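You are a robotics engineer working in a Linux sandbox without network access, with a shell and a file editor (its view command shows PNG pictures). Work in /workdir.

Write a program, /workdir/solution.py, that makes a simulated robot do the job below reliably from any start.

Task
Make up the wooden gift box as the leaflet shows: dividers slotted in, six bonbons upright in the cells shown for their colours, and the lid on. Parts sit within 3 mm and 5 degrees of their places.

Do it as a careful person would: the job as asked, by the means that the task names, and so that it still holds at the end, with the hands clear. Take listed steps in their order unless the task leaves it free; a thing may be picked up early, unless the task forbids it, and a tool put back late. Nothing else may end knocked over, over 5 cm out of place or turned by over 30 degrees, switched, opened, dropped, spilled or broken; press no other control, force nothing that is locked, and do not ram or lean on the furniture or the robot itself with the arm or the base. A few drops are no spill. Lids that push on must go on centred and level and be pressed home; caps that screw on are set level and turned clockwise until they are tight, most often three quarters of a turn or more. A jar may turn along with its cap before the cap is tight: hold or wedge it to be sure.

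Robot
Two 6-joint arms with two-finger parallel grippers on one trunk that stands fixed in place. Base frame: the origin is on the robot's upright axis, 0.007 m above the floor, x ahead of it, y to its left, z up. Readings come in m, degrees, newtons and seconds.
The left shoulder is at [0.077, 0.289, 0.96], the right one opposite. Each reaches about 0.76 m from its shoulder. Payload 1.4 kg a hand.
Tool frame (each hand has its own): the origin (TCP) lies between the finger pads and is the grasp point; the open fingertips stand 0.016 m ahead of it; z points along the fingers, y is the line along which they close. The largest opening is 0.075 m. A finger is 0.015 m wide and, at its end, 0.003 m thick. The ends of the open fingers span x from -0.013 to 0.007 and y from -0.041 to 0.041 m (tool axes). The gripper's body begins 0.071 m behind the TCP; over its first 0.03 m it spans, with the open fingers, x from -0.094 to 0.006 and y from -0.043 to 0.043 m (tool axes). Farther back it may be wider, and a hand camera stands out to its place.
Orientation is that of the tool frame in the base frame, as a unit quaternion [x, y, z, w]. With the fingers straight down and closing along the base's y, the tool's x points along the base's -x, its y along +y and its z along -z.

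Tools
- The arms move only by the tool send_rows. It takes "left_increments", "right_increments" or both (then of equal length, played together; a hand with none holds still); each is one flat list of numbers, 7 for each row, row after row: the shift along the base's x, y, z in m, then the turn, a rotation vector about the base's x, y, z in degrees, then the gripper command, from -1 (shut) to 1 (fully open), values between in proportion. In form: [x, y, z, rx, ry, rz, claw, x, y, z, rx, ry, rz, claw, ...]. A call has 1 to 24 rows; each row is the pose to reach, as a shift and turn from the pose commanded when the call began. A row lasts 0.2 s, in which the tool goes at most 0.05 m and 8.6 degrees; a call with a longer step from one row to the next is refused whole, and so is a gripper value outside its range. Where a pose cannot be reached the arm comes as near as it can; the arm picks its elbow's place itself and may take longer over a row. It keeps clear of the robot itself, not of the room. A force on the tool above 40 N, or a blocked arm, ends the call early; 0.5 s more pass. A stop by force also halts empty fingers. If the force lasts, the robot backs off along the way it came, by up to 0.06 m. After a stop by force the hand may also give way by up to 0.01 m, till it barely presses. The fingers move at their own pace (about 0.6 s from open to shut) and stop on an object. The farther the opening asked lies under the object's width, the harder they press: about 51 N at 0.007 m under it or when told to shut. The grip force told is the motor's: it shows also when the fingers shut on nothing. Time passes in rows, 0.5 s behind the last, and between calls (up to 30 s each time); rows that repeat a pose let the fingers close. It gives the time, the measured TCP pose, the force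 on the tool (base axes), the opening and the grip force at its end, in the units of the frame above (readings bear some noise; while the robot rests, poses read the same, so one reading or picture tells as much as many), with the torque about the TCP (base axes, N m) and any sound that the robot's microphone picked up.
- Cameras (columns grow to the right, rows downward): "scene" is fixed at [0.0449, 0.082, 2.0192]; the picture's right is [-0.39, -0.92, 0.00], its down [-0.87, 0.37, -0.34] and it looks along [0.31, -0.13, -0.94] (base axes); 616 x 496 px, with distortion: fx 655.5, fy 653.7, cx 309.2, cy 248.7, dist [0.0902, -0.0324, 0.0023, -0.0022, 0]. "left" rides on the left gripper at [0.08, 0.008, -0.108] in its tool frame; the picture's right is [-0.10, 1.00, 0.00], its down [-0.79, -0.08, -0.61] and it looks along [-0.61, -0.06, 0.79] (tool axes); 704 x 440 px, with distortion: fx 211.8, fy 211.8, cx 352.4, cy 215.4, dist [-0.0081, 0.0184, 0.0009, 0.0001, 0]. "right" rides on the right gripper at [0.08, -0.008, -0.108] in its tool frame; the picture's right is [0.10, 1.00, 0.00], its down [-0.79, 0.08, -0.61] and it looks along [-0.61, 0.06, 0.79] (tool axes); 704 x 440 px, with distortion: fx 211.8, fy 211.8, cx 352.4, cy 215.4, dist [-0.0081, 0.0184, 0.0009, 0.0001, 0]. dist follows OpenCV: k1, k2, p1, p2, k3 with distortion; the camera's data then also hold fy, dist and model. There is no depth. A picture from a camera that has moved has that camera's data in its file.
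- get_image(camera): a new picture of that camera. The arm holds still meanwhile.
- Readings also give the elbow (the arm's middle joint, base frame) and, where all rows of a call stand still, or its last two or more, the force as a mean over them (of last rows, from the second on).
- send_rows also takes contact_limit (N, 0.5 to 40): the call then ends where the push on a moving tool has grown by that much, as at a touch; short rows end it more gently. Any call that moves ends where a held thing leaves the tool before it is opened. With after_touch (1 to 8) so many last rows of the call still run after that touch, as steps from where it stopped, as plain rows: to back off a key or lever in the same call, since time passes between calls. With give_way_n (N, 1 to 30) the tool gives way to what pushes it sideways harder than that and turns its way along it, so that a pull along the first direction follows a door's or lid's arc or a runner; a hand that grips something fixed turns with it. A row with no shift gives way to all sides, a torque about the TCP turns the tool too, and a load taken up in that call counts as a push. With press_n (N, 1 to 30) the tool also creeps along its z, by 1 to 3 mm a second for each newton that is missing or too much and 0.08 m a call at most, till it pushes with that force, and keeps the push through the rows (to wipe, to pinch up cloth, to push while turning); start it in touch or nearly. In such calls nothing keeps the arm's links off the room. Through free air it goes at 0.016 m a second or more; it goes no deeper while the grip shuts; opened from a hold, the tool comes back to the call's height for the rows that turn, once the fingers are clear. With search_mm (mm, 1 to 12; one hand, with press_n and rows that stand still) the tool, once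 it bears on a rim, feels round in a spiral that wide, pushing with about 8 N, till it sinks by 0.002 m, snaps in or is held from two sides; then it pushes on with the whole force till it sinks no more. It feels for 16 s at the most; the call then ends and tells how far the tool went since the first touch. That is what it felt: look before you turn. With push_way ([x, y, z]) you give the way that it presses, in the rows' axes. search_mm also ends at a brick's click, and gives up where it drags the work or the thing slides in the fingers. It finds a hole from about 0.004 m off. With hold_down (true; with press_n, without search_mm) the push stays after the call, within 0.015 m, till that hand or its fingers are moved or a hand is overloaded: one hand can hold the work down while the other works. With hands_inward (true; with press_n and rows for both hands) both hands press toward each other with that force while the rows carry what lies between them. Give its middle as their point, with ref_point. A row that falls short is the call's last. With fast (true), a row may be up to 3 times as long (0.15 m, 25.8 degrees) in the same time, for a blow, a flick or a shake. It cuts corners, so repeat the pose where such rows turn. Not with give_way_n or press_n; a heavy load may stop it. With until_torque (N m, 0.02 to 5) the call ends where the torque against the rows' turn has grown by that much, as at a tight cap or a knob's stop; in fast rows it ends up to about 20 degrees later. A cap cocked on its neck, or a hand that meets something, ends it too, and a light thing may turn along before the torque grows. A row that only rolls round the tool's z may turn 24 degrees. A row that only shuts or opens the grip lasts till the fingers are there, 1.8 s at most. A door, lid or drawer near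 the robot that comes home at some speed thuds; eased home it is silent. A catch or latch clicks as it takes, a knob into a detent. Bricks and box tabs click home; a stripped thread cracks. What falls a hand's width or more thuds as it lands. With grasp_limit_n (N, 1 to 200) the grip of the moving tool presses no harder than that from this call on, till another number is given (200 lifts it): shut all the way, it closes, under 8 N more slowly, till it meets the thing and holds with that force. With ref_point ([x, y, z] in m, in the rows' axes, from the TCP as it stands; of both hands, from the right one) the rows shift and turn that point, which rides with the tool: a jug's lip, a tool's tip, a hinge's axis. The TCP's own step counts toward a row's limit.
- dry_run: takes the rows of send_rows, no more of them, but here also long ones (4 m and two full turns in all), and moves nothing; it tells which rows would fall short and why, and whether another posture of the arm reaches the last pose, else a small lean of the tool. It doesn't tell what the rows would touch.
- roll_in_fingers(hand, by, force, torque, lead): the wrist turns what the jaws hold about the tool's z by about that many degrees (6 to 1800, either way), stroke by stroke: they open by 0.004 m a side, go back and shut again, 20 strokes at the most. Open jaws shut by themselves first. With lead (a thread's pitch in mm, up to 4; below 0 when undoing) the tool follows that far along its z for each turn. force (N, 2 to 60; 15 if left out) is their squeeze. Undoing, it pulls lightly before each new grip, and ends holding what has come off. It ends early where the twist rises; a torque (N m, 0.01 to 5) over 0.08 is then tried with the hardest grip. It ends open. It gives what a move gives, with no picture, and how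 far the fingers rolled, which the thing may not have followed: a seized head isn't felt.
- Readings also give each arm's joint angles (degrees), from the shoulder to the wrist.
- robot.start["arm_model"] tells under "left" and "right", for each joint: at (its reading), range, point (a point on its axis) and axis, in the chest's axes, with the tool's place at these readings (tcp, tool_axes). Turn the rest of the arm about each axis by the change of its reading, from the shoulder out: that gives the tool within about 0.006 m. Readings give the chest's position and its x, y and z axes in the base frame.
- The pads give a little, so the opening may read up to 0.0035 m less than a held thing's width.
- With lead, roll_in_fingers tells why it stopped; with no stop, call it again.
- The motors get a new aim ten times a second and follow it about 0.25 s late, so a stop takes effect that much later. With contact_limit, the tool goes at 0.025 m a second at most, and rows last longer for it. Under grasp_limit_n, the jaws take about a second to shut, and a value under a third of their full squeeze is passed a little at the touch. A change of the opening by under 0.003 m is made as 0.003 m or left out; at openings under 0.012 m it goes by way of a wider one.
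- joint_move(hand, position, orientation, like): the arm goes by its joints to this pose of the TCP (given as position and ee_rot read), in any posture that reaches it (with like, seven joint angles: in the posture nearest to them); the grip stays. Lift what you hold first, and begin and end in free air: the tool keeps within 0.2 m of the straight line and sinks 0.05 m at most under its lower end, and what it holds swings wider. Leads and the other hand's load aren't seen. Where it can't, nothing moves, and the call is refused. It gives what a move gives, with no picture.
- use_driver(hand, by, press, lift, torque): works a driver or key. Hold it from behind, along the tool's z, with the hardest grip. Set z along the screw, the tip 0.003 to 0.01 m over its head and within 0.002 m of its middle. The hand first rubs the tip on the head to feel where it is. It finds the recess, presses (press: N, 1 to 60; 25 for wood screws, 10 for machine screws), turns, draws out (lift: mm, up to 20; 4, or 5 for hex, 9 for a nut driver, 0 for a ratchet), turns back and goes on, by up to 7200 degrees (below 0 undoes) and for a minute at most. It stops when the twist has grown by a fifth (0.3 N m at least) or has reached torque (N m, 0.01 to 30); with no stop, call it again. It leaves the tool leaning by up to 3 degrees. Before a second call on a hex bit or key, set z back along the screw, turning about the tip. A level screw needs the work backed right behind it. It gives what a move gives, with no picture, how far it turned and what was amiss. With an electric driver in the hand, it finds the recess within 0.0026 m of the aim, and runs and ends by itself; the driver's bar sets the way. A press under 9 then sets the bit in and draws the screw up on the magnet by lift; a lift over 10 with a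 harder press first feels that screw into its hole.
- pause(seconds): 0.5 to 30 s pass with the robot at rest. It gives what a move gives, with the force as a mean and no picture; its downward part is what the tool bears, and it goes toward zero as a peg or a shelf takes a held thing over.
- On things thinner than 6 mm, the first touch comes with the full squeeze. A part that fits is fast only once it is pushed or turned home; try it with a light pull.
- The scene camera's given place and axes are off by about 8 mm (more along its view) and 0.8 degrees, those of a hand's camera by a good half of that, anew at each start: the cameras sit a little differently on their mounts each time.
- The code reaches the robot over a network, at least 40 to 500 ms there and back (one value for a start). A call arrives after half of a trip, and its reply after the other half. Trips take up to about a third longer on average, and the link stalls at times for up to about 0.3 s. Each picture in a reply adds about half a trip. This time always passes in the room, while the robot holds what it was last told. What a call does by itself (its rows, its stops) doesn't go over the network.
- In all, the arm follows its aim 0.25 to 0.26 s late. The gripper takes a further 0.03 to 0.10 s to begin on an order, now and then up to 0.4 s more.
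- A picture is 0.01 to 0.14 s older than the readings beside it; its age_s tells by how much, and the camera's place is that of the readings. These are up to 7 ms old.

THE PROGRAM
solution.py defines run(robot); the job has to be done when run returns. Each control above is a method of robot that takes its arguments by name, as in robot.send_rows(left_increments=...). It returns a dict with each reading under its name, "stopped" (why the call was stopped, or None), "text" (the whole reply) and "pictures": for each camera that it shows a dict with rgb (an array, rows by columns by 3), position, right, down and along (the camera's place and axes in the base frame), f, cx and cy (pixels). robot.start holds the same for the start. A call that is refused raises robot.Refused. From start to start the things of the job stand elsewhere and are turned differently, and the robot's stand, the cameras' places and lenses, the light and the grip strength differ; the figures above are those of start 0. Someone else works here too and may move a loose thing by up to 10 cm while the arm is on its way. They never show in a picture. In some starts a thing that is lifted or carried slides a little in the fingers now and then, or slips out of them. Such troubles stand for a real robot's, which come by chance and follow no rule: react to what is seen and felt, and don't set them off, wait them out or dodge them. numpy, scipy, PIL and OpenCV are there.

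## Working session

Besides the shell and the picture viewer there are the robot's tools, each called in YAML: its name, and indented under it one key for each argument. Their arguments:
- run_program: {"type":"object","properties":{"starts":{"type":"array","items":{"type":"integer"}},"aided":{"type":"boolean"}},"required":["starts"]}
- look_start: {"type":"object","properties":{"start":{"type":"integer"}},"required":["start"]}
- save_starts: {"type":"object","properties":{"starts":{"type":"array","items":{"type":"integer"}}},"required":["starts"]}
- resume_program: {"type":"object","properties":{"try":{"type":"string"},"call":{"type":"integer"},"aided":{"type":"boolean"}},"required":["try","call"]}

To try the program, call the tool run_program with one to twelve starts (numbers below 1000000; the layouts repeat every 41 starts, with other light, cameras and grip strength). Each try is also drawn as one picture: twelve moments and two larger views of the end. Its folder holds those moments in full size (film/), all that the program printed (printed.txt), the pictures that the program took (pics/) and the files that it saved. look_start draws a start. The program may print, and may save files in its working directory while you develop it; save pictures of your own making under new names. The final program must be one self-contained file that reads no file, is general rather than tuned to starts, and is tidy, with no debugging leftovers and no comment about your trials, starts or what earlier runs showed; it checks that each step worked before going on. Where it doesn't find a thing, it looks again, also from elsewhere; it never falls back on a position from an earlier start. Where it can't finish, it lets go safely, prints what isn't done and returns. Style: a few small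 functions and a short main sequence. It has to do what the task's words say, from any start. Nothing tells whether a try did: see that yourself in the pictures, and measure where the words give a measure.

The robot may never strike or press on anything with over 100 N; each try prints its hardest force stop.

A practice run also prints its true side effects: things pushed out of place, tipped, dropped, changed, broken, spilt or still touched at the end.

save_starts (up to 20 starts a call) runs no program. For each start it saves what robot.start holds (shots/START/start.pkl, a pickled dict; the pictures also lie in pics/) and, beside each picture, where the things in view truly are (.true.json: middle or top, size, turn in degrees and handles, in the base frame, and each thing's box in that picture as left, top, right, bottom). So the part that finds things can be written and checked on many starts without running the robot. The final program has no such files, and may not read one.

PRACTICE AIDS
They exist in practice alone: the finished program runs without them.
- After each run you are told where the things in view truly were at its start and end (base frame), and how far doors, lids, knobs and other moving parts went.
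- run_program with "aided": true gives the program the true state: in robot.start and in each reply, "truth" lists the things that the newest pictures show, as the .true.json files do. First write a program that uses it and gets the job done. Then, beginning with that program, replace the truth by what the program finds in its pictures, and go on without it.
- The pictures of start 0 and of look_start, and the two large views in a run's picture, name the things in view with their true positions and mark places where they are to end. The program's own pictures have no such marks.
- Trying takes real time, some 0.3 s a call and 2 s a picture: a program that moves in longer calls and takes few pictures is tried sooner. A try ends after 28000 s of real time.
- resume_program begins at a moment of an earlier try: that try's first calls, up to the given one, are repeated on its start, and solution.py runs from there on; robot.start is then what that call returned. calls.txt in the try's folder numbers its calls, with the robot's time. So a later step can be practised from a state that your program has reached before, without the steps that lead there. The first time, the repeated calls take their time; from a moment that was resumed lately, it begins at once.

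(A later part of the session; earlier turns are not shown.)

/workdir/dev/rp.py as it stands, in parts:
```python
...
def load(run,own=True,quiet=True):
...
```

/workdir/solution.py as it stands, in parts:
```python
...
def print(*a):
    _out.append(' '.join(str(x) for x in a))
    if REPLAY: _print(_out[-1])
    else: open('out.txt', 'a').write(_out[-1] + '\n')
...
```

run_program:
  starts: [334,359,362,351]
  aided: true

```text
start 334: the program ran to its end; ended at 1297 s after 643 calls; force stops 0; side effects: none; picture: runs/093_start334/film.png
truly, at the start (base frame, m): wooden gift box middle [0.384, 0.113, 0.763], turned 172.0 degrees; long divider middle [0.278, 0.37, 0.764], turned -11.0 degrees; short divider middle [0.27, 0.33, 0.764], turned -11.0 degrees; short divider middle [0.263, 0.291, 0.764], turned -11.0 degrees; brown bonbon middle [0.314, -0.033, 0.76], turned 94.0 degrees; purple bonbon middle [0.372, -0.03, 0.76], turned 94.0 degrees; green bonbon middle [0.375, -0.088, 0.76], turned 94.0 degrees; orange bonbon middle [0.43, -0.026, 0.76], turned 94.0 degrees; pink bonbon middle [0.433, -0.084, 0.76], turned 94.0 degrees; white bonbon middle [0.491, -0.08, 0.76], turned 94.0 degrees; gift box lid middle [0.5, 0.367, 0.758], turned 80.0 degrees; slat rack middle [0.27, 0.33, 0.752], turned -101.0 degrees; blue bonbon middle [0.488, -0.022, 0.76], turned 94.0 degrees; bonbon dish middle [0.402, -0.057, 0.747], turned -86.0 degrees; yellow bonbon middle [0.317, -0.091, 0.76], turned 94.0 degrees; gift box leaflet middle [0.739, 0.199, 0.876], turned -98.0 degrees
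truly, at the end (base frame, m): wooden gift box middle [0.378, 0.125, 0.763], turned 171.0 degrees; gift box lid middle [0.379, 0.126, 0.791], turned -9.0 degrees; slat rack middle [0.27, 0.33, 0.752], turned -101.0 degrees; yellow bonbon middle [0.317, -0.091, 0.76], turned 94.0 degrees; bonbon dish middle [0.402, -0.057, 0.747], turned -86.0 degrees; price rail middle [0.583, 0.695, 0.769], turned 2.0 degrees
pink bonbon 0.9, orange bonbon 1.0, white bonbon 0.6, purple bonbon 0.6, lid 0.3
END calls 643 pics 224 t 1297.1 cpu 101

start 359: the program ran to its end; ended at 1486 s after 719 calls; force stops 0; side effects: none; picture: runs/093_start359/film.png
truly, at the start (base frame, m): wooden gift box middle [0.46, 0.11, 0.757], turned -169.0 degrees; long divider middle [0.344, 0.286, 0.758], turned -27.0 degrees; short divider middle [0.326, 0.251, 0.758], turned -27.0 degrees; short divider middle [0.308, 0.215, 0.758], turned -27.0 degrees; brown bonbon middle [0.334, -0.027, 0.754], turned 90.0 degrees; purple bonbon middle [0.392, -0.027, 0.754], turned 90.0 degrees; green bonbon middle [0.392, -0.085, 0.754], turned 90.0 degrees; orange bonbon middle [0.45, -0.027, 0.754], turned 90.0 degrees; pink bonbon middle [0.45, -0.085, 0.754], turned 90.0 degrees; white bonbon middle [0.508, -0.085, 0.754], turned 90.0 degrees; gift box lid middle [0.492, 0.391, 0.752], turned 97.0 degrees; slat rack middle [0.326, 0.251, 0.746], turned -117.0 degrees; bonbon dish middle [0.421, -0.056, 0.741], turned -90.0 degrees; yellow bonbon middle [0.334, -0.085, 0.754], turned 90.0 degrees; blue bonbon middle [0.508, -0.027, 0.754], turned 90.0 degrees; gift box leaflet middle [0.721, 0.174, 0.87], turned -93.0 degrees
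truly, at the end (base frame, m): wooden gift box middle [0.448, 0.119, 0.757], turned -171.0 degrees; gift box lid middle [0.448, 0.118, 0.785], turned 9.0 degrees; slat rack middle [0.326, 0.25, 0.746], turned -117.0 degrees; yellow bonbon middle [0.334, -0.085, 0.754], turned 90.0 degrees; bonbon dish middle [0.421, -0.056, 0.741], turned -90.0 degrees; price rail middle [0.574, 0.716, 0.763], turned 3.0 degrees
pink bonbon 0.5, orange bonbon 0.5, white bonbon 0.5, purple bonbon 0.7, lid 0.6
END calls 719 pics 264 t 1485.8 cpu 106

start 362: the program ran to its end; ended at 1255 s after 550 calls; force stops 0; side effects: none; picture: runs/093_start362/film.png
truly, at the start (base frame, m): wooden gift box middle [0.471, 0.181, 0.765], turned 121.0 degrees; long divider middle [0.334, 0.417, 0.766], turned 36.0 degrees; short divider middle [0.357, 0.385, 0.766], turned 36.0 degrees; short divider middle [0.38, 0.352, 0.766], turned 36.0 degrees; brown bonbon middle [0.361, 0.01, 0.761], turned 91.0 degrees; purple bonbon middle [0.419, 0.01, 0.761], turned 91.0 degrees; green bonbon middle [0.419, -0.048, 0.761], turned 91.0 degrees; orange bonbon middle [0.477, 0.011, 0.761], turned 91.0 degrees; pink bonbon middle [0.477, -0.047, 0.761], turned 91.0 degrees; white bonbon middle [0.535, -0.046, 0.761], turned 91.0 degrees; gift box lid middle [0.495, 0.461, 0.759], turned -67.0 degrees; slat rack middle [0.357, 0.385, 0.754], turned -54.0 degrees; yellow bonbon middle [0.361, -0.048, 0.761], turned 91.0 degrees; bonbon dish middle [0.448, -0.018, 0.749], turned -89.0 degrees; blue bonbon middle [0.535, 0.012, 0.761], turned 91.0 degrees; gift box leaflet middle [0.729, 0.297, 0.877], turned -88.0 degrees
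truly, at the end (base frame, m): wooden gift box middle [0.459, 0.184, 0.765], turned 122.0 degrees; gift box lid middle [0.46, 0.184, 0.793], turned -58.0 degrees; slat rack middle [0.357, 0.384, 0.754], turned -55.0 degrees; yellow bonbon middle [0.361, -0.048, 0.761], turned 91.0 degrees; gift box leaflet middle [0.729, 0.297, 0.877], turned -88.0 degrees
 pink bonbon 1.5, orange bonbon 0.3, white bonbon 0.4, purple bonbon 0.6, lid 0.1
END calls 550 pics 200 t 1254.9 cpu 95

start 351: the program ran to its end; ended at 1575 s after 629 calls; force stops 0; side effects: none; picture: runs/093_start351/film.png
truly, at the start (base frame, m): wooden gift box middle [0.307, 0.037, 0.752], turned 96.0 degrees; long divider middle [0.309, 0.276, 0.753], turned 4.0 degrees; short divider middle [0.312, 0.236, 0.753], turned 4.0 degrees; short divider middle [0.314, 0.197, 0.753], turned 4.0 degrees; brown bonbon middle [0.363, -0.125, 0.748], turned 97.0 degrees; purple bonbon middle [0.42, -0.118, 0.748], turned 97.0 degrees; green bonbon middle [0.427, -0.175, 0.748], turned 97.0 degrees; orange bonbon middle [0.478, -0.111, 0.748], turned 97.0 degrees; pink bonbon middle [0.485, -0.168, 0.748], turned 97.0 degrees; white bonbon middle [0.542, -0.161, 0.748], turned 97.0 degrees; gift box lid middle [0.495, 0.096, 0.746], turned -97.0 degrees; yellow bonbon middle [0.37, -0.182, 0.748], turned 97.0 degrees; bonbon dish middle [0.452, -0.143, 0.736], turned -83.0 degrees; slat rack middle [0.312, 0.236, 0.741], turned -86.0 degrees; blue bonbon middle [0.535, -0.104, 0.748], turned 97.0 degrees
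truly, at the end (base frame, m): wooden gift box middle [0.298, 0.044, 0.752], turned 96.0 degrees; gift box lid middle [0.297, 0.044, 0.779], turned -84.0 degrees; slat rack middle [0.312, 0.237, 0.741], turned -86.0 degrees; yellow bonbon middle [0.37, -0.182, 0.748], turned 97.0 degrees; bonbon dish middle [0.452, -0.143, 0.736], turned -83.0 degrees; price rail middle [0.58, 0.628, 0.758], turned 3.0 degrees; cross brace middle [0.577, 0.674, 0.763], turned 3.0 degrees; blue bonbon middle [0.535, -0.104, 0.748], turned 97.0 degrees; header sign middle [0.575, 0.72, 0.777], turned 3.0 degrees
pink bonbon 0.2, orange bonbon 0.7, white bonbon 0.5, purple bonbon 1.1, lid 0.5
END calls 629 pics 216 t 1574.8 cpu 107
```

```bash
cd /workdir; grep -h "Done\|Stopping\|Trying" runs/093_*/out.txt | cut -c1-220; python3 - <<'EOF'
import pickle,glob
for d in sorted(glob.glob('/workdir/runs/093_*')):
    s,l=pickle.load(open(d+'/log.pkl','rb'))
    print(d[-8:],[(i+1,round(r[h+'_gripper_width']*1e3,1),r[h+'_grip_force']) for i,(n,k,r) in enumerate(l) if n=='send_rows' for h in ('left','right') if r[h+'_grip_force']>5.2 and 18<r[h+'_gripper_width']*1e3<36])
EOF
cat src/*.py > solution.py; python3 -c "import solution"; awk 'length>115' solution.py; cp solution.py tmp/sol_094.py
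```

```text
Trying again: the lid is not where it was
Done. Seen off their places by: long divider 0.0, short divider 0.3, short divider 0.3, green bonbon 0.8, brown bonbon 1.7, pink bonbon 0.9, orange bonbon 1.0, white bonbon 0.6, purple bonbon 0.6, lid 0.3
Done. Seen off their places by: long divider 0.0, short divider 0.6, short divider 0.3, green bonbon 0.5, brown bonbon 2.0, pink bonbon 0.2, orange bonbon 0.7, white bonbon 0.5, purple bonbon 1.1, lid 0.5
Trying again: the left hand was stopped: stopped in row 9 (left hand): the held thing left the tool; the commanded pose is now the measured one
Trying again: the left hand was stopped: stopped in row 5 (left hand): the held thing left the tool; the commanded pose is now the measured one
Done. Seen off their places by: long divider 0.0, short divider 0.3, short divider 0.6, green bonbon 0.2, brown bonbon 1.1, pink bonbon 0.5, orange bonbon 0.5, white bonbon 0.5, purple bonbon 0.7, lid 0.6
Done. Seen off their places by: long divider 0.3, short divider 0.3, short divider 0.0, green bonbon 0.6, brown bonbon 0.5, pink bonbon 1.5, orange bonbon 0.3, white bonbon 0.4, purple bonbon 0.6, lid 0.1
start334 []
start351 []
start359 []
start362 []
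```

run_program:
  starts: [369,370,371,372,373,374,375,376,377,378]

```text
start 369: the program ran to its end; ended at 820 s after 363 calls; force stops 0; side effects: none; picture: runs/094_start369/film.png
truly, at the start (base frame, m): wooden gift box middle [0.464, -0.067, 0.752], turned 153.0 degrees; long divider middle [0.394, 0.139, 0.753], turned -24.0 degrees; short divider middle [0.378, 0.102, 0.753], turned -24.0 degrees; short divider middle [0.361, 0.066, 0.753], turned -24.0 degrees; brown bonbon middle [0.396, -0.198, 0.748], turned 80.0 degrees; purple bonbon middle [0.454, -0.208, 0.748], turned 80.0 degrees; green bonbon middle [0.444, -0.265, 0.748], turned 80.0 degrees; orange bonbon middle [0.511, -0.218, 0.748], turned 80.0 degrees; pink bonbon middle [0.501, -0.275, 0.748], turned 80.0 degrees; white bonbon middle [0.558, -0.285, 0.748], turned 80.0 degrees; gift box lid middle [0.656, 0.077, 0.746], turned -96.0 degrees; yellow bonbon middle [0.387, -0.256, 0.748], turned 80.0 degrees; bonbon dish middle [0.477, -0.242, 0.736], turned -100.0 degrees; blue bonbon middle [0.568, -0.228, 0.748], turned 80.0 degrees; slat rack middle [0.378, 0.102, 0.741], turned -114.0 degrees
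truly, at the end (base frame, m): wooden gift box middle [0.356, -0.062, 0.752], turned -103.0 degrees; gift box lid middle [0.356, -0.063, 0.779], turned -103.0 degrees; yellow bonbon middle [0.387, -0.256, 0.748], turned 80.0 degrees; bonbon dish middle [0.477, -0.242, 0.736], turned -100.0 degrees; blue bonbon middle [0.568, -0.228, 0.748], turned 80.0 degrees; slat rack middle [0.377, 0.101, 0.741], turned -114.0 degrees
Trying again: the box is not where it was
Trying again: the right hand was stopped: stopped in row 5 (right hand): the held thing left the tool; the commanded pose is now the measured one
Trying again: the right hand was stopped: stopped in row 8 (right hand): the held thing left the tool; the commanded pose is now the measured one
Done. Seen off their places by: long divider 0.0, short divider 0.3, short divider 0.3, green bonbon 0.4, brown bonbon 1.1, pink bonbon 1.4, orange bonbon 0.5, white bonbon 0.9, purple bonbon 0.7, lid 0.4

start 370: the program ran to its end; ended at 863 s after 358 calls; force stops 0; side effects: none; picture: runs/094_start370/film.png
truly, at the start (base frame, m): wooden gift box middle [0.577, -0.031, 0.756], turned 49.0 degrees; long divider middle [0.397, 0.133, 0.757], turned -5.0 degrees; short divider middle [0.394, 0.093, 0.757], turned -5.0 degrees; short divider middle [0.391, 0.054, 0.757], turned -5.0 degrees; brown bonbon middle [0.399, -0.257, 0.752], turned 92.0 degrees; purple bonbon middle [0.457, -0.255, 0.752], turned 92.0 degrees; green bonbon middle [0.458, -0.313, 0.752], turned 92.0 degrees; orange bonbon middle [0.515, -0.254, 0.752], turned 92.0 degrees; pink bonbon middle [0.516, -0.312, 0.752], turned 92.0 degrees; white bonbon middle [0.574, -0.31, 0.752], turned 92.0 degrees;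 gift box lid middle [0.607, 0.164, 0.75], turned -2.0 degrees; yellow bonbon middle [0.4, -0.315, 0.752], turned 92.0 degrees; slat rack middle [0.394, 0.093, 0.745], turned -95.0 degrees; bonbon dish middle [0.486, -0.284, 0.74], turned -88.0 degrees
truly, at the end (base frame, m): wooden gift box middle [0.456, -0.054, 0.756], turned 122.0 degrees; gift box lid middle [0.456, -0.055, 0.784], turned -58.0 degrees; yellow bonbon middle [0.4, -0.315, 0.752], turned 92.0 degrees; bonbon dish middle [0.486, -0.284, 0.74], turned -88.0 degrees; blue bonbon middle [0.573, -0.252, 0.752], turned 92.0 degrees; slat rack middle [0.394, 0.095, 0.745], turned -94.0 degrees
Done. Seen off their places by: long divider 0.0, short divider 0.0, short divider 0.3, green bonbon 1.4, brown bonbon 0.4, pink bonbon 0.8, orange bonbon 0.5, white bonbon 0.3, purple bonbon 1.4, lid 1.2

start 371: the program ran to its end; ended at 859 s after 385 calls; force stops 0; side effects: none; picture: runs/094_start371/film.png
truly, at the start (base frame, m): wooden gift box middle [0.427, 0.076, 0.76], turned 116.0 degrees; long divider middle [0.404, 0.288, 0.761], turned 36.0 degrees; short divider middle [0.428, 0.256, 0.761], turned 36.0 degrees; short divider middle [0.452, 0.224, 0.761], turned 36.0 degrees; brown bonbon middle [0.381, -0.081, 0.757], turned 93.0 degrees; purple bonbon middle [0.439, -0.079, 0.757], turned 93.0 degrees; green bonbon middle [0.441, -0.137, 0.757], turned 93.0 degrees; orange bonbon middle [0.497, -0.076, 0.757], turned 93.0 degrees; pink bonbon middle [0.499, -0.134, 0.757], turned 93.0 degrees; white bonbon middle [0.557, -0.131, 0.757], turned 93.0 degrees; gift box lid middle [0.575, 0.183, 0.754], turned -82.0 degrees; slat rack middle [0.428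, 0.256, 0.749], turned -54.0 degrees; yellow bonbon middle [0.383, -0.139, 0.757], turned 93.0 degrees
truly, at the end (base frame, m): wooden gift box middle [0.413, 0.079, 0.76], turned 117.0 degrees; gift box lid middle [0.412, 0.08, 0.788], turned -63.0 degrees; slat rack middle [0.429, 0.255, 0.749], turned -54.0 degrees; yellow bonbon middle [0.383, -0.139, 0.757], turned 93.0 degrees; bonbon dish middle [0.469, -0.106, 0.744], turned -87.0 degrees; price rail middle [0.65, 0.643, 0.766], turned 5.0 degrees
Done. Seen off their places by: long divider 0.0, short divider 0.0, short divider 0.6, green bonbon 0.7, brown bonbon 0.5, pink bonbon 0.3, orange bonbon 1.9, white bonbon 1.1, purple bonbon 1.3, lid 0.2

start 372: the program ran to its end; ended at 1139 s after 477 calls; force stops 0; side effects: none; picture: runs/094_start372/film.png
truly, at the start (base frame, m): wooden gift box middle [0.642, 0.003, 0.756], turned -56.0 degrees; long divider middle [0.464, 0.208, 0.757], turned -11.0 degrees; short divider middle [0.456, 0.169, 0.757], turned -11.0 degrees; short divider middle [0.448, 0.13, 0.757], turned -11.0 degrees; brown bonbon middle [0.438, -0.152, 0.752], turned 70.0 degrees; purple bonbon middle [0.493, -0.172, 0.752], turned 70.0 degrees; green bonbon middle [0.473, -0.226, 0.752], turned 70.0 degrees; orange bonbon middle [0.547, -0.191, 0.752], turned 70.0 degrees; pink bonbon middle [0.528, -0.246, 0.752], turned 70.0 degrees; white bonbon middle [0.582, -0.266, 0.752], turned 70.0 degrees; gift box lid middle [0.686, 0.236, 0.75], turned -90.0 degrees; yellow bonbon middle [0.419, -0.207, 0.752], turned 70.0 degrees; slat rack middle [0.456, 0.169, 0.745], turned -101.0 degrees; bonbon dish middle [0.51, -0.209, 0.74], turned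 -110.0 degrees
truly, at the end (base frame, m): wooden gift box middle [0.484, 0.006, 0.756], turned -104.0 degrees; gift box lid middle [0.485, 0.006, 0.784], turned -104.0 degrees; yellow bonbon middle [0.419, -0.207, 0.752], turned 70.0 degrees; bonbon dish middle [0.51, -0.209, 0.74], turned -110.0 degrees; slat rack middle [0.456, 0.169, 0.745], turned -101.0 degrees; blue bonbon middle [0.602, -0.211, 0.752], turned 70.0 degrees
Trying again: the box is not where it was
Trying again: the box is not where it was
Done. Seen off their places by: long divider 0.0, short divider 0.3, short divider 0.6, green bonbon 1.3, brown bonbon 0.9, pink bonbon 0.8, orange bonbon 0.8, white bonbon 0.3, purple bonbon 1.3, lid 0.3

start 373: the program ran to its end; ended at 862 s after 356 calls; force stops 0; side effects: none; picture: runs/094_start373/film.png
truly, at the start (base frame, m): wooden gift box middle [0.562, -0.027, 0.752], turned 174.0 degrees; long divider middle [0.451, 0.264, 0.753], turned 6.0 degrees; short divider middle [0.455, 0.224, 0.753], turned 6.0 degrees; short divider middle [0.459, 0.184, 0.753], turned 6.0 degrees; brown bonbon middle [0.35, -0.123, 0.748], turned 86.0 degrees; purple bonbon middle [0.407, -0.127, 0.748], turned 86.0 degrees; green bonbon middle [0.403, -0.185, 0.748], turned 86.0 degrees; orange bonbon middle [0.465, -0.131, 0.748], turned 86.0 degrees; pink bonbon middle [0.461, -0.189, 0.748], turned 86.0 degrees; white bonbon middle [0.519, -0.193, 0.748], turned 86.0 degrees; gift box lid middle [0.61, 0.178, 0.746], turned -120.0 degrees; slat rack middle [0.455, 0.224, 0.741], turned -84.0 degrees; yellow bonbon middle [0.345, -0.181, 0.748], turned 86.0 degrees; bonbon dish middle [0.434, -0.158, 0.736], turned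 -94.0 degrees
truly, at the end (base frame, m): wooden gift box middle [0.394, 0.018, 0.752], turned -165.0 degrees; gift box lid middle [0.394, 0.019, 0.779], turned -165.0 degrees; yellow bonbon middle [0.345, -0.181, 0.748], turned 86.0 degrees; slat rack middle [0.456, 0.224, 0.741], turned -84.0 degrees; bonbon dish middle [0.434, -0.158, 0.736], turned -94.0 degrees; blue bonbon middle [0.523, -0.136, 0.748], turned 86.0 degrees
Done. Seen off their places by: long divider 0.0, short divider 0.6, short divider 0.3, green bonbon 2.2, brown bonbon 1.4, pink bonbon 0.7, orange bonbon 1.0, white bonbon 1.8, purple bonbon 1.0, lid 0.2

start 374: the program ran to its end; ended at 800 s after 325 calls; force stops 0; side effects: none; picture: runs/094_start374/film.png
truly, at the start (base frame, m): wooden gift box middle [0.311, 0.053, 0.753], turned -44.0 degrees; long divider middle [0.338, 0.277, 0.754], turned -18.0 degrees; short divider middle [0.326, 0.239, 0.754], turned -18.0 degrees; short divider middle [0.313, 0.201, 0.754], turned -18.0 degrees; brown bonbon middle [0.31, -0.164, 0.75], turned 97.0 degrees; purple bonbon middle [0.368, -0.157, 0.75], turned 97.0 degrees; green bonbon middle [0.375, -0.214, 0.75], turned 97.0 degrees; orange bonbon middle [0.425, -0.149, 0.75], turned 97.0 degrees; pink bonbon middle [0.432, -0.207, 0.75], turned 97.0 degrees; white bonbon middle [0.49, -0.199, 0.75], turned 97.0 degrees; gift box lid middle [0.493, 0.142, 0.747], turned 110.0 degrees; slat rack middle [0.326, 0.239, 0.742], turned -108.0 degrees; yellow bonbon middle [0.317, -0.221, 0.75], turned 97.0 degrees; bonbon dish middle [0.4, -0.182, 0.737], turned -83.0 degrees; blue bonbon middle [0.483, -0.142, 0.75], turned 97.0 degrees; gift box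 leaflet middle [0.73, 0.018, 0.866], turned -93.0 degrees
truly, at the end (base frame, m): wooden gift box middle [0.302, 0.057, 0.753], turned -48.0 degrees; gift box lid middle [0.302, 0.056, 0.781], turned 132.0 degrees; slat rack middle [0.326, 0.239, 0.742], turned -108.0 degrees; yellow bonbon middle [0.317, -0.222, 0.75], turned 97.0 degrees; bonbon dish middle [0.4, -0.182, 0.737], turned -83.0 degrees; price rail middle [0.569, 0.586, 0.759], turned 2.0 degrees; cross brace middle [0.568, 0.632, 0.765], turned 2.0 degrees; blue bonbon middle [0.483, -0.142, 0.75], turned 97.0 degrees; header sign middle [0.566, 0.678, 0.778], turned 2.0 degrees; board rack middle [0.566, 0.678, 0.745], turned -88.0 degrees
Done. Seen off their places by: long divider 0.3, short divider 0.0, short divider 0.0, green bonbon 0.4, brown bonbon 0.3, pink bonbon 0.4, orange bonbon 1.0, white bonbon 0.7, purple bonbon 0.3, lid 0.2

start 375: the program ran to its end; ended at 774 s after 330 calls; force stops 0; side effects: none; picture: runs/094_start375/film.png
truly, at the start (base frame, m): wooden gift box middle [0.384, 0.113, 0.76], turned 172.0 degrees; long divider middle [0.278, 0.37, 0.761], turned -11.0 degrees; short divider middle [0.271, 0.33, 0.761], turned -11.0 degrees; short divider middle [0.263, 0.291, 0.761], turned -11.0 degrees; brown bonbon middle [0.314, -0.033, 0.757], turned 94.0 degrees; purple bonbon middle [0.372, -0.03, 0.757], turned 94.0 degrees; green bonbon middle [0.375, -0.088, 0.757], turned 94.0 degrees; orange bonbon middle [0.43, -0.026, 0.757], turned 94.0 degrees; pink bonbon middle [0.433, -0.084, 0.757], turned 94.0 degrees; white bonbon middle [0.491, -0.081, 0.757], turned 94.0 degrees; gift box lid middle [0.5, 0.367, 0.754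], turned 80.0 degrees; slat rack middle [0.271, 0.33, 0.749], turned -101.0 degrees; yellow bonbon middle [0.317, -0.091, 0.757], turned 94.0 degrees; blue bonbon middle [0.488, -0.023, 0.757], turned 94.0 degrees; bonbon dish middle [0.402, -0.057, 0.744], turned -86.0 degrees
truly, at the end (base frame, m): wooden gift box middle [0.374, 0.124, 0.76], turned 172.0 degrees; gift box lid middle [0.373, 0.123, 0.788], turned -8.0 degrees; slat rack middle [0.271, 0.33, 0.749], turned -101.0 degrees; yellow bonbon middle [0.317, -0.091, 0.757], turned 94.0 degrees; bonbon dish middle [0.402, -0.057, 0.744], turned -86.0 degrees; price rail middle [0.584, 0.695, 0.766], turned 2.0 degrees
Done. Seen off their places by: long divider 0.0, short divider 0.0, short divider 0.0, green bonbon 0.5, brown bonbon 1.2, pink bonbon 0.5, orange bonbon 0.8, white bonbon 0.9, purple bonbon 0.2, lid 0.4

start 376: the program ran to its end; ended at 1197 s after 447 calls; force stops 0; side effects: none; picture: runs/094_start376/film.png
truly, at the start (base frame, m): wooden gift box middle [0.538, 0.07, 0.754], turned -147.0 degrees; long divider middle [0.348, 0.242, 0.755], turned 28.0 degrees; short divider middle [0.367, 0.206, 0.755], turned 28.0 degrees; short divider middle [0.386, 0.171, 0.755], turned 28.0 degrees; brown bonbon middle [0.328, -0.072, 0.75], turned 83.0 degrees; purple bonbon middle [0.386, -0.079, 0.75], turned 83.0 degrees; green bonbon middle [0.379, -0.136, 0.75], turned 83.0 degrees; orange bonbon middle [0.444, -0.086, 0.75], turned 83.0 degrees; pink bonbon middle [0.436, -0.144, 0.75], turned 83.0 degrees; white bonbon middle [0.494, -0.151, 0.75], turned 83.0 degrees; gift box lid middle [0.575, 0.323, 0.748], turned 81.0 degrees; yellow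 bonbon middle [0.321, -0.129, 0.75], turned 83.0 degrees; bonbon dish middle [0.411, -0.111, 0.738], turned -97.0 degrees; slat rack middle [0.367, 0.206, 0.743], turned -62.0 degrees; blue bonbon middle [0.501, -0.094, 0.75], turned 83.0 degrees
truly, at the end (base frame, m): wooden gift box middle [0.423, 0.057, 0.754], turned -166.0 degrees; gift box lid middle [0.423, 0.057, 0.782], turned 14.0 degrees; slat rack middle [0.367, 0.205, 0.743], turned -62.0 degrees; yellow bonbon middle [0.321, -0.129, 0.75], turned 83.0 degrees; bonbon dish middle [0.411, -0.111, 0.738], turned -97.0 degrees; blue bonbon middle [0.501, -0.094, 0.75], turned 83.0 degrees
Trying again: the right hand was stopped: stopped in row 11 (right hand): the held thing left the tool; the commanded pose is now the measured one
Trying again: the right hand was stopped: stopped in row 11 (right hand): the held thing left the tool; the commanded pose is now the measured one
Done. Seen off their places by: long divider 0.0, short divider 1.2, short divider 0.0, green bonbon 0.3, brown bonbon 0.7, pink bonbon 1.9, orange bonbon 1.0, white bonbon 0.6, purple bonbon 0.6, lid 0.5

start 377: the program ran to its end; ended at 964 s after 377 calls; force stops 0; side effects: none; picture: runs/094_start377/film.png
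truly, at the start (base frame, m): wooden gift box middle [0.486, 0.084, 0.752], turned 103.0 degrees; long divider middle [0.417, 0.318, 0.753], turned 9.0 degrees; short divider middle [0.424, 0.279, 0.753], turned 9.0 degrees; short divider middle [0.43, 0.239, 0.753], turned 9.0 degrees; brown bonbon middle [0.474, -0.076, 0.748], turned 80.0 degrees; purple bonbon middle [0.532, -0.087, 0.748], turned 80.0 degrees; green bonbon middle [0.521, -0.144, 0.748], turned 80.0 degrees; orange bonbon middle [0.589, -0.097, 0.748], turned 80.0 degrees; pink bonbon middle [0.578, -0.154, 0.748], turned 80.0 degrees; white bonbon middle [0.635, -0.165, 0.748], turned 80.0 degrees; gift box lid middle [0.562, 0.304, 0.746], turned -93.0 degrees; slat rack middle [0.424, 0.279, 0.741], turned -81.0 degrees; yellow bonbon middle [0.464, -0.133, 0.748], turned 80.0 degrees
truly, at the end (base frame, m): wooden gift box middle [0.405, 0.078, 0.752], turned 76.0 degrees; gift box lid middle [0.405, 0.078, 0.78], turned 77.0 degrees; slat rack middle [0.424, 0.279, 0.741], turned -81.0 degrees; yellow bonbon middle [0.464, -0.133, 0.748], turned 80.0 degrees; bonbon dish middle [0.555, -0.12, 0.736], turned -100.0 degrees
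Done. Seen off their places by: long divider 0.0, short divider 0.3, short divider 1.5, green bonbon 1.1, brown bonbon 1.1, pink bonbon 1.3, orange bonbon 1.7, white bonbon 0.5, purple bonbon 1.3, lid 0.6

start 378: the program ran to its end; ended at 941 s after 400 calls; force stops 0; side effects: none; picture: runs/094_start378/film.png
truly, at the start (base frame, m): wooden gift box middle [0.482, 0.089, 0.761], turned -174.0 degrees; long divider middle [0.338, 0.274, 0.762], turned -6.0 degrees; short divider middle [0.334, 0.235, 0.762], turned -6.0 degrees; short divider middle [0.33, 0.195, 0.762], turned -6.0 degrees; brown bonbon middle [0.382, -0.104, 0.757], turned 85.0 degrees; purple bonbon middle [0.44, -0.109, 0.757], turned 85.0 degrees; green bonbon middle [0.435, -0.167, 0.757], turned 85.0 degrees; orange bonbon middle [0.498, -0.114, 0.757], turned 85.0 degrees; pink bonbon middle [0.493, -0.172, 0.757], turned 85.0 degrees; white bonbon middle [0.55, -0.177, 0.757], turned 85.0 degrees; gift box lid middle [0.493, 0.281, 0.755], turned 91.0 degrees; slat rack middle [0.334, 0.235, 0.75], turned -96.0 degrees; yellow bonbon middle [0.377, -0.162, 0.757], turned 85.0 degrees; bonbon dish middle [0.466, -0.141, 0.745], turned -95.0 degrees; blue bonbon middle [0.555, -0.12, 0.757], turned 85.0 degrees
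truly, at the end (base frame, m): wooden gift box middle [0.475, 0.095, 0.761], turned -174.0 degrees; gift box lid middle [0.474, 0.094, 0.789], turned -174.0 degrees; slat rack middle [0.335, 0.235, 0.75], turned -95.0 degrees; yellow bonbon middle [0.377, -0.162, 0.757], turned 85.0 degrees; bonbon dish middle [0.466, -0.141, 0.745], turned -95.0 degrees; price rail middle [0.631, 0.614, 0.767], turned 1.0 degrees; cross brace middle [0.63, 0.66, 0.773], turned 1.0 degrees
Done. Seen off their places by: long divider 0.0, short divider 0.9, short divider 0.3, green bonbon 0.6, brown bonbon 1.0, pink bonbon 1.8, orange bonbon 0.4, white bonbon 1.6, purple bonbon 1.0, lid 0.5
```

```bash
cd /workdir/dev; cat t173.py; python3 t173.py 094_start369,356,-62,-103 094_start370,456,-54,122 094_start371,413,79,117 094_start372,484,6,-104 094_start373,394,18,-165 094_start374,302,57,-48 094_start375,374,124,172 094_start376,423,57,-166 094_start377,405,78,76 094_start378,475,95,-174
```

```text
"""the open box, drawn from above, out of the last hand picture that shows all of it before the lid is taken"""
from cl import *
import re
ims=[]
for run in sys.argv[1:]:
    run,x,y,a=run.split(','); b=cached(run)
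    F=sorted((os.path.basename(f)[:-4] for f in glob.glob(b.d+'/pics/*.png')),key=lambda s:int(s.split('_')[0]))
    best=None
    for n in F[-19:-6]:
        h,v=look(b,n,31); g=shift(float(x),float(y),b.table)@turn(z=float(a))
        P=grid(range(-66,67,12),range(-44,45,11),[23]); s=v.shows(v.pixels(g,P)).mean(); e=v.eye(g)
        sc=s-norm(e[:2])/e[2]
        if best is None or sc>best[0]: best=sc,n,g
    _,n,g=best; h,v=look(b,n,31); b.box.place(g); ok=b.find(v,b.box)
    P=grid(np.arange(56,-56,-.4),np.arange(-78,78,.4),[23])[:,[1,0,2]].reshape(280,390,3)
    im=sample(v.picture['rgb'],v.pixels(b.box.pose,P)); im=np.uint8(255*(im/255)**.75)
    cv2.putText(im,f'{run[-3:]} {n} {ok}',(3,14),0,.5,(255,255,0),2); ims.append(im)
sheet(ims,4)
Still running in the background as job /tmp/bash_jobs.1000/da627bd4ed28 (pid 3354).
```

View /workdir/tmp/a.png

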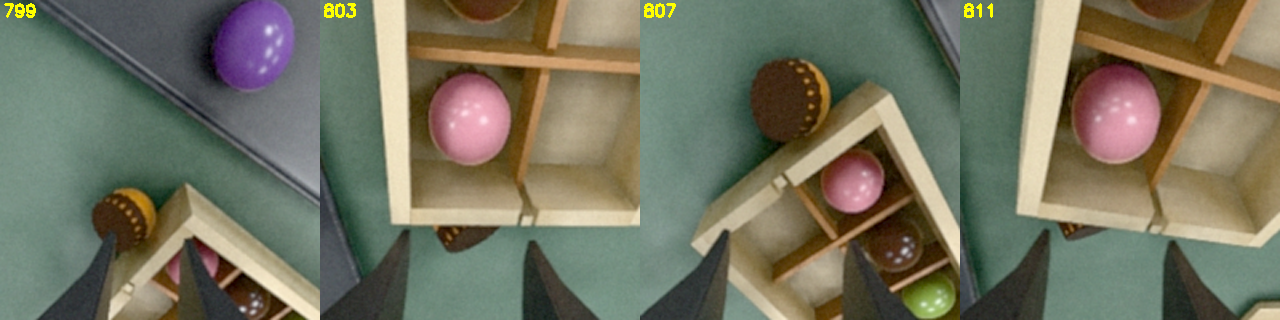

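View /workdir/tmp/a.png

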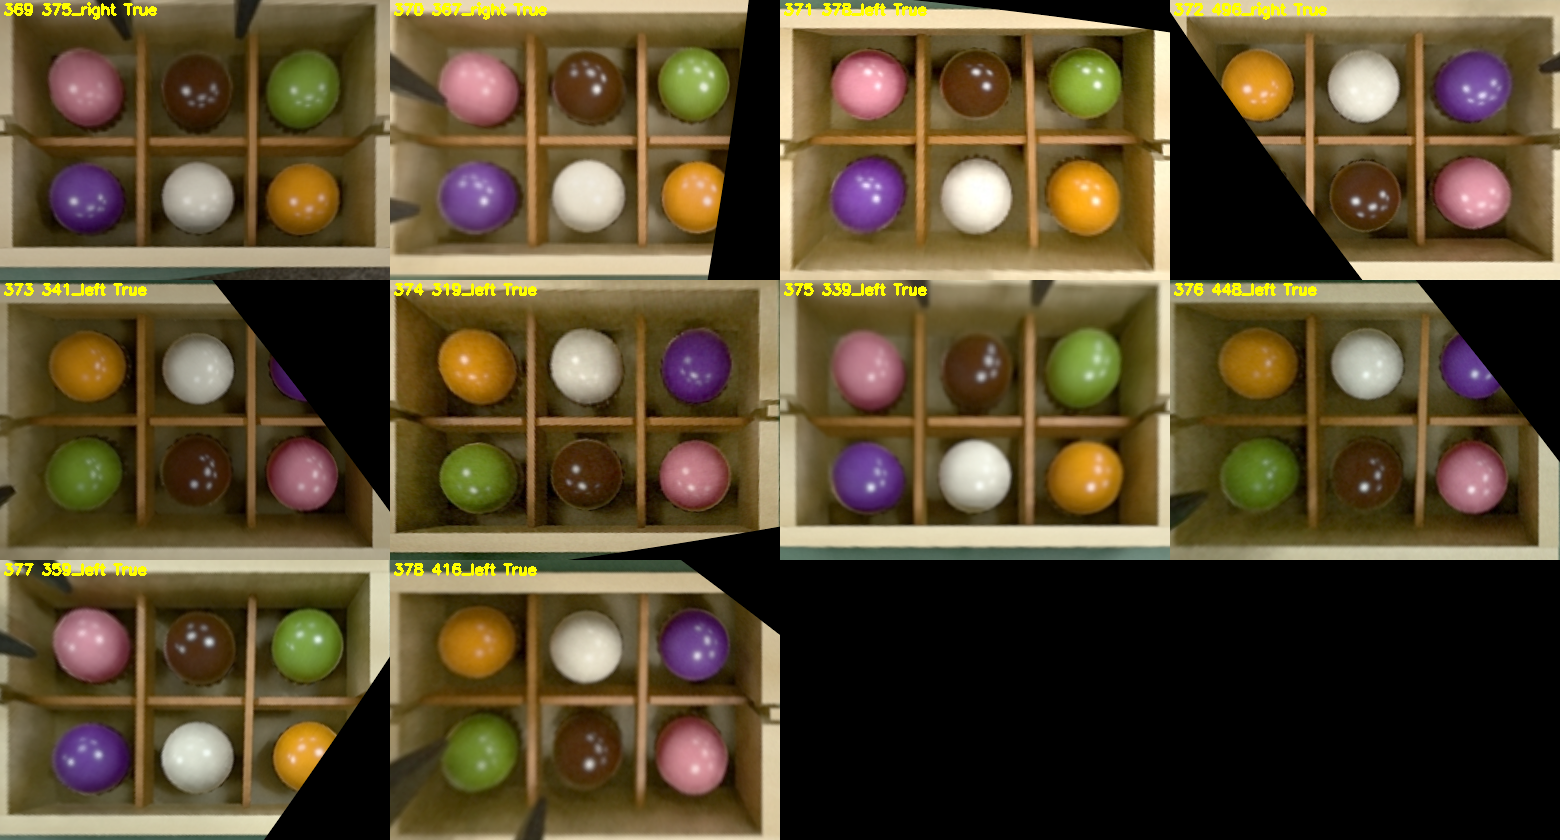

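```bash
cd /workdir; ls tmp | head -80; ls runs/094_start372/pics | grep png | sort -n | tail -22; ls NOTES* *.md 2>/dev/null
```

```text
032_start104.pkl
032_start125.pkl
032_start132.pkl
032_start135.pkl
032_start54.pkl
032_start77.pkl
034_start174.pkl
034_start178.pkl
034_start179.pkl
034_start181.pkl
034_start183.pkl
034_start187.pkl
034_start188.pkl
034_start190.pkl
034_start191.pkl
034_start195.pkl
036_start174.pkl
036_start199.pkl
036_start202.pkl
036_start204.pkl
040_start205.pkl
040_start206.pkl
040_start207.pkl
040_start208.pkl
040_start209.pkl
040_start210.pkl
040_start211.pkl
040_start212.pkl
040_start213.pkl
040_start229.pkl
043_start208.pkl
043_start229.pkl
044_start214.pkl
044_start216.pkl
044_start217.pkl
044_start218.pkl
044_start221.pkl
044_start223.pkl
044_start225.pkl
044_start226.pkl
044_start227.pkl
044_start230.pkl
045_start217.pkl
045_start223.pkl
045_start233.pkl
045_start234.pkl
045_start235.pkl
045_start237.pkl
045_start238.pkl
045_start239.pkl
045_start241.pkl
045_start242.pkl
046_start217.pkl
046_start238.pkl
047_start235.pkl
047_start238.pkl
047_start242.pkl
048_start243.pkl
048_start244.pkl
048_start245.pkl
048_start246.pkl
049_start247.pkl
049_start248.pkl
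049_start250.pkl
049_start251.pkl
049_start252.pkl
049_start253.pkl
049_start254.pkl
049_start255.pkl
049_start256.pkl
050_start257.pkl
050_start258.pkl
050_start259.pkl
050_start261.pkl
A.txt
AB.txt
AB5.txt
B.txt
a.png
b.png
446_right.png
448_right.png
450_right.png
452_right.png
454_right.png
457_right.png
460_right.png
464_left.png
466_left.png
471_left.png
476_right.png
480_left.png
486_right.png
491_left.png
496_right.png
500_right.png
507_left.png
510_left.png
514_left.png
516_left.png
519_left.png
526_left.png
```

```bash
cd /workdir; ls tmp | grep -v "pkl" | tr '\n' ' '; python3 - <<'EOF'
import cv2,numpy as np
ims=[cv2.imread(f'/workdir/runs/094_start372/pics/{n}.png') for n in ('476_right','480_left','486_right','526_left')]
cv2.imwrite('/workdir/tmp/b.png',np.vstack([np.hstack(ims[:2]),np.hstack(ims[2:])]))
EOF
```

```text
A.txt AB.txt AB5.txt B.txt a.png b.png b1.png b2.png c.png clean_055.py leaf.py m0.png m1.png q1.py sol_070.py sol_079.py sol_094.py src_012 src_019 src_045b src_049 src_053 src_055 src_062 src_088 src_091 stats.py tones.pk 
```

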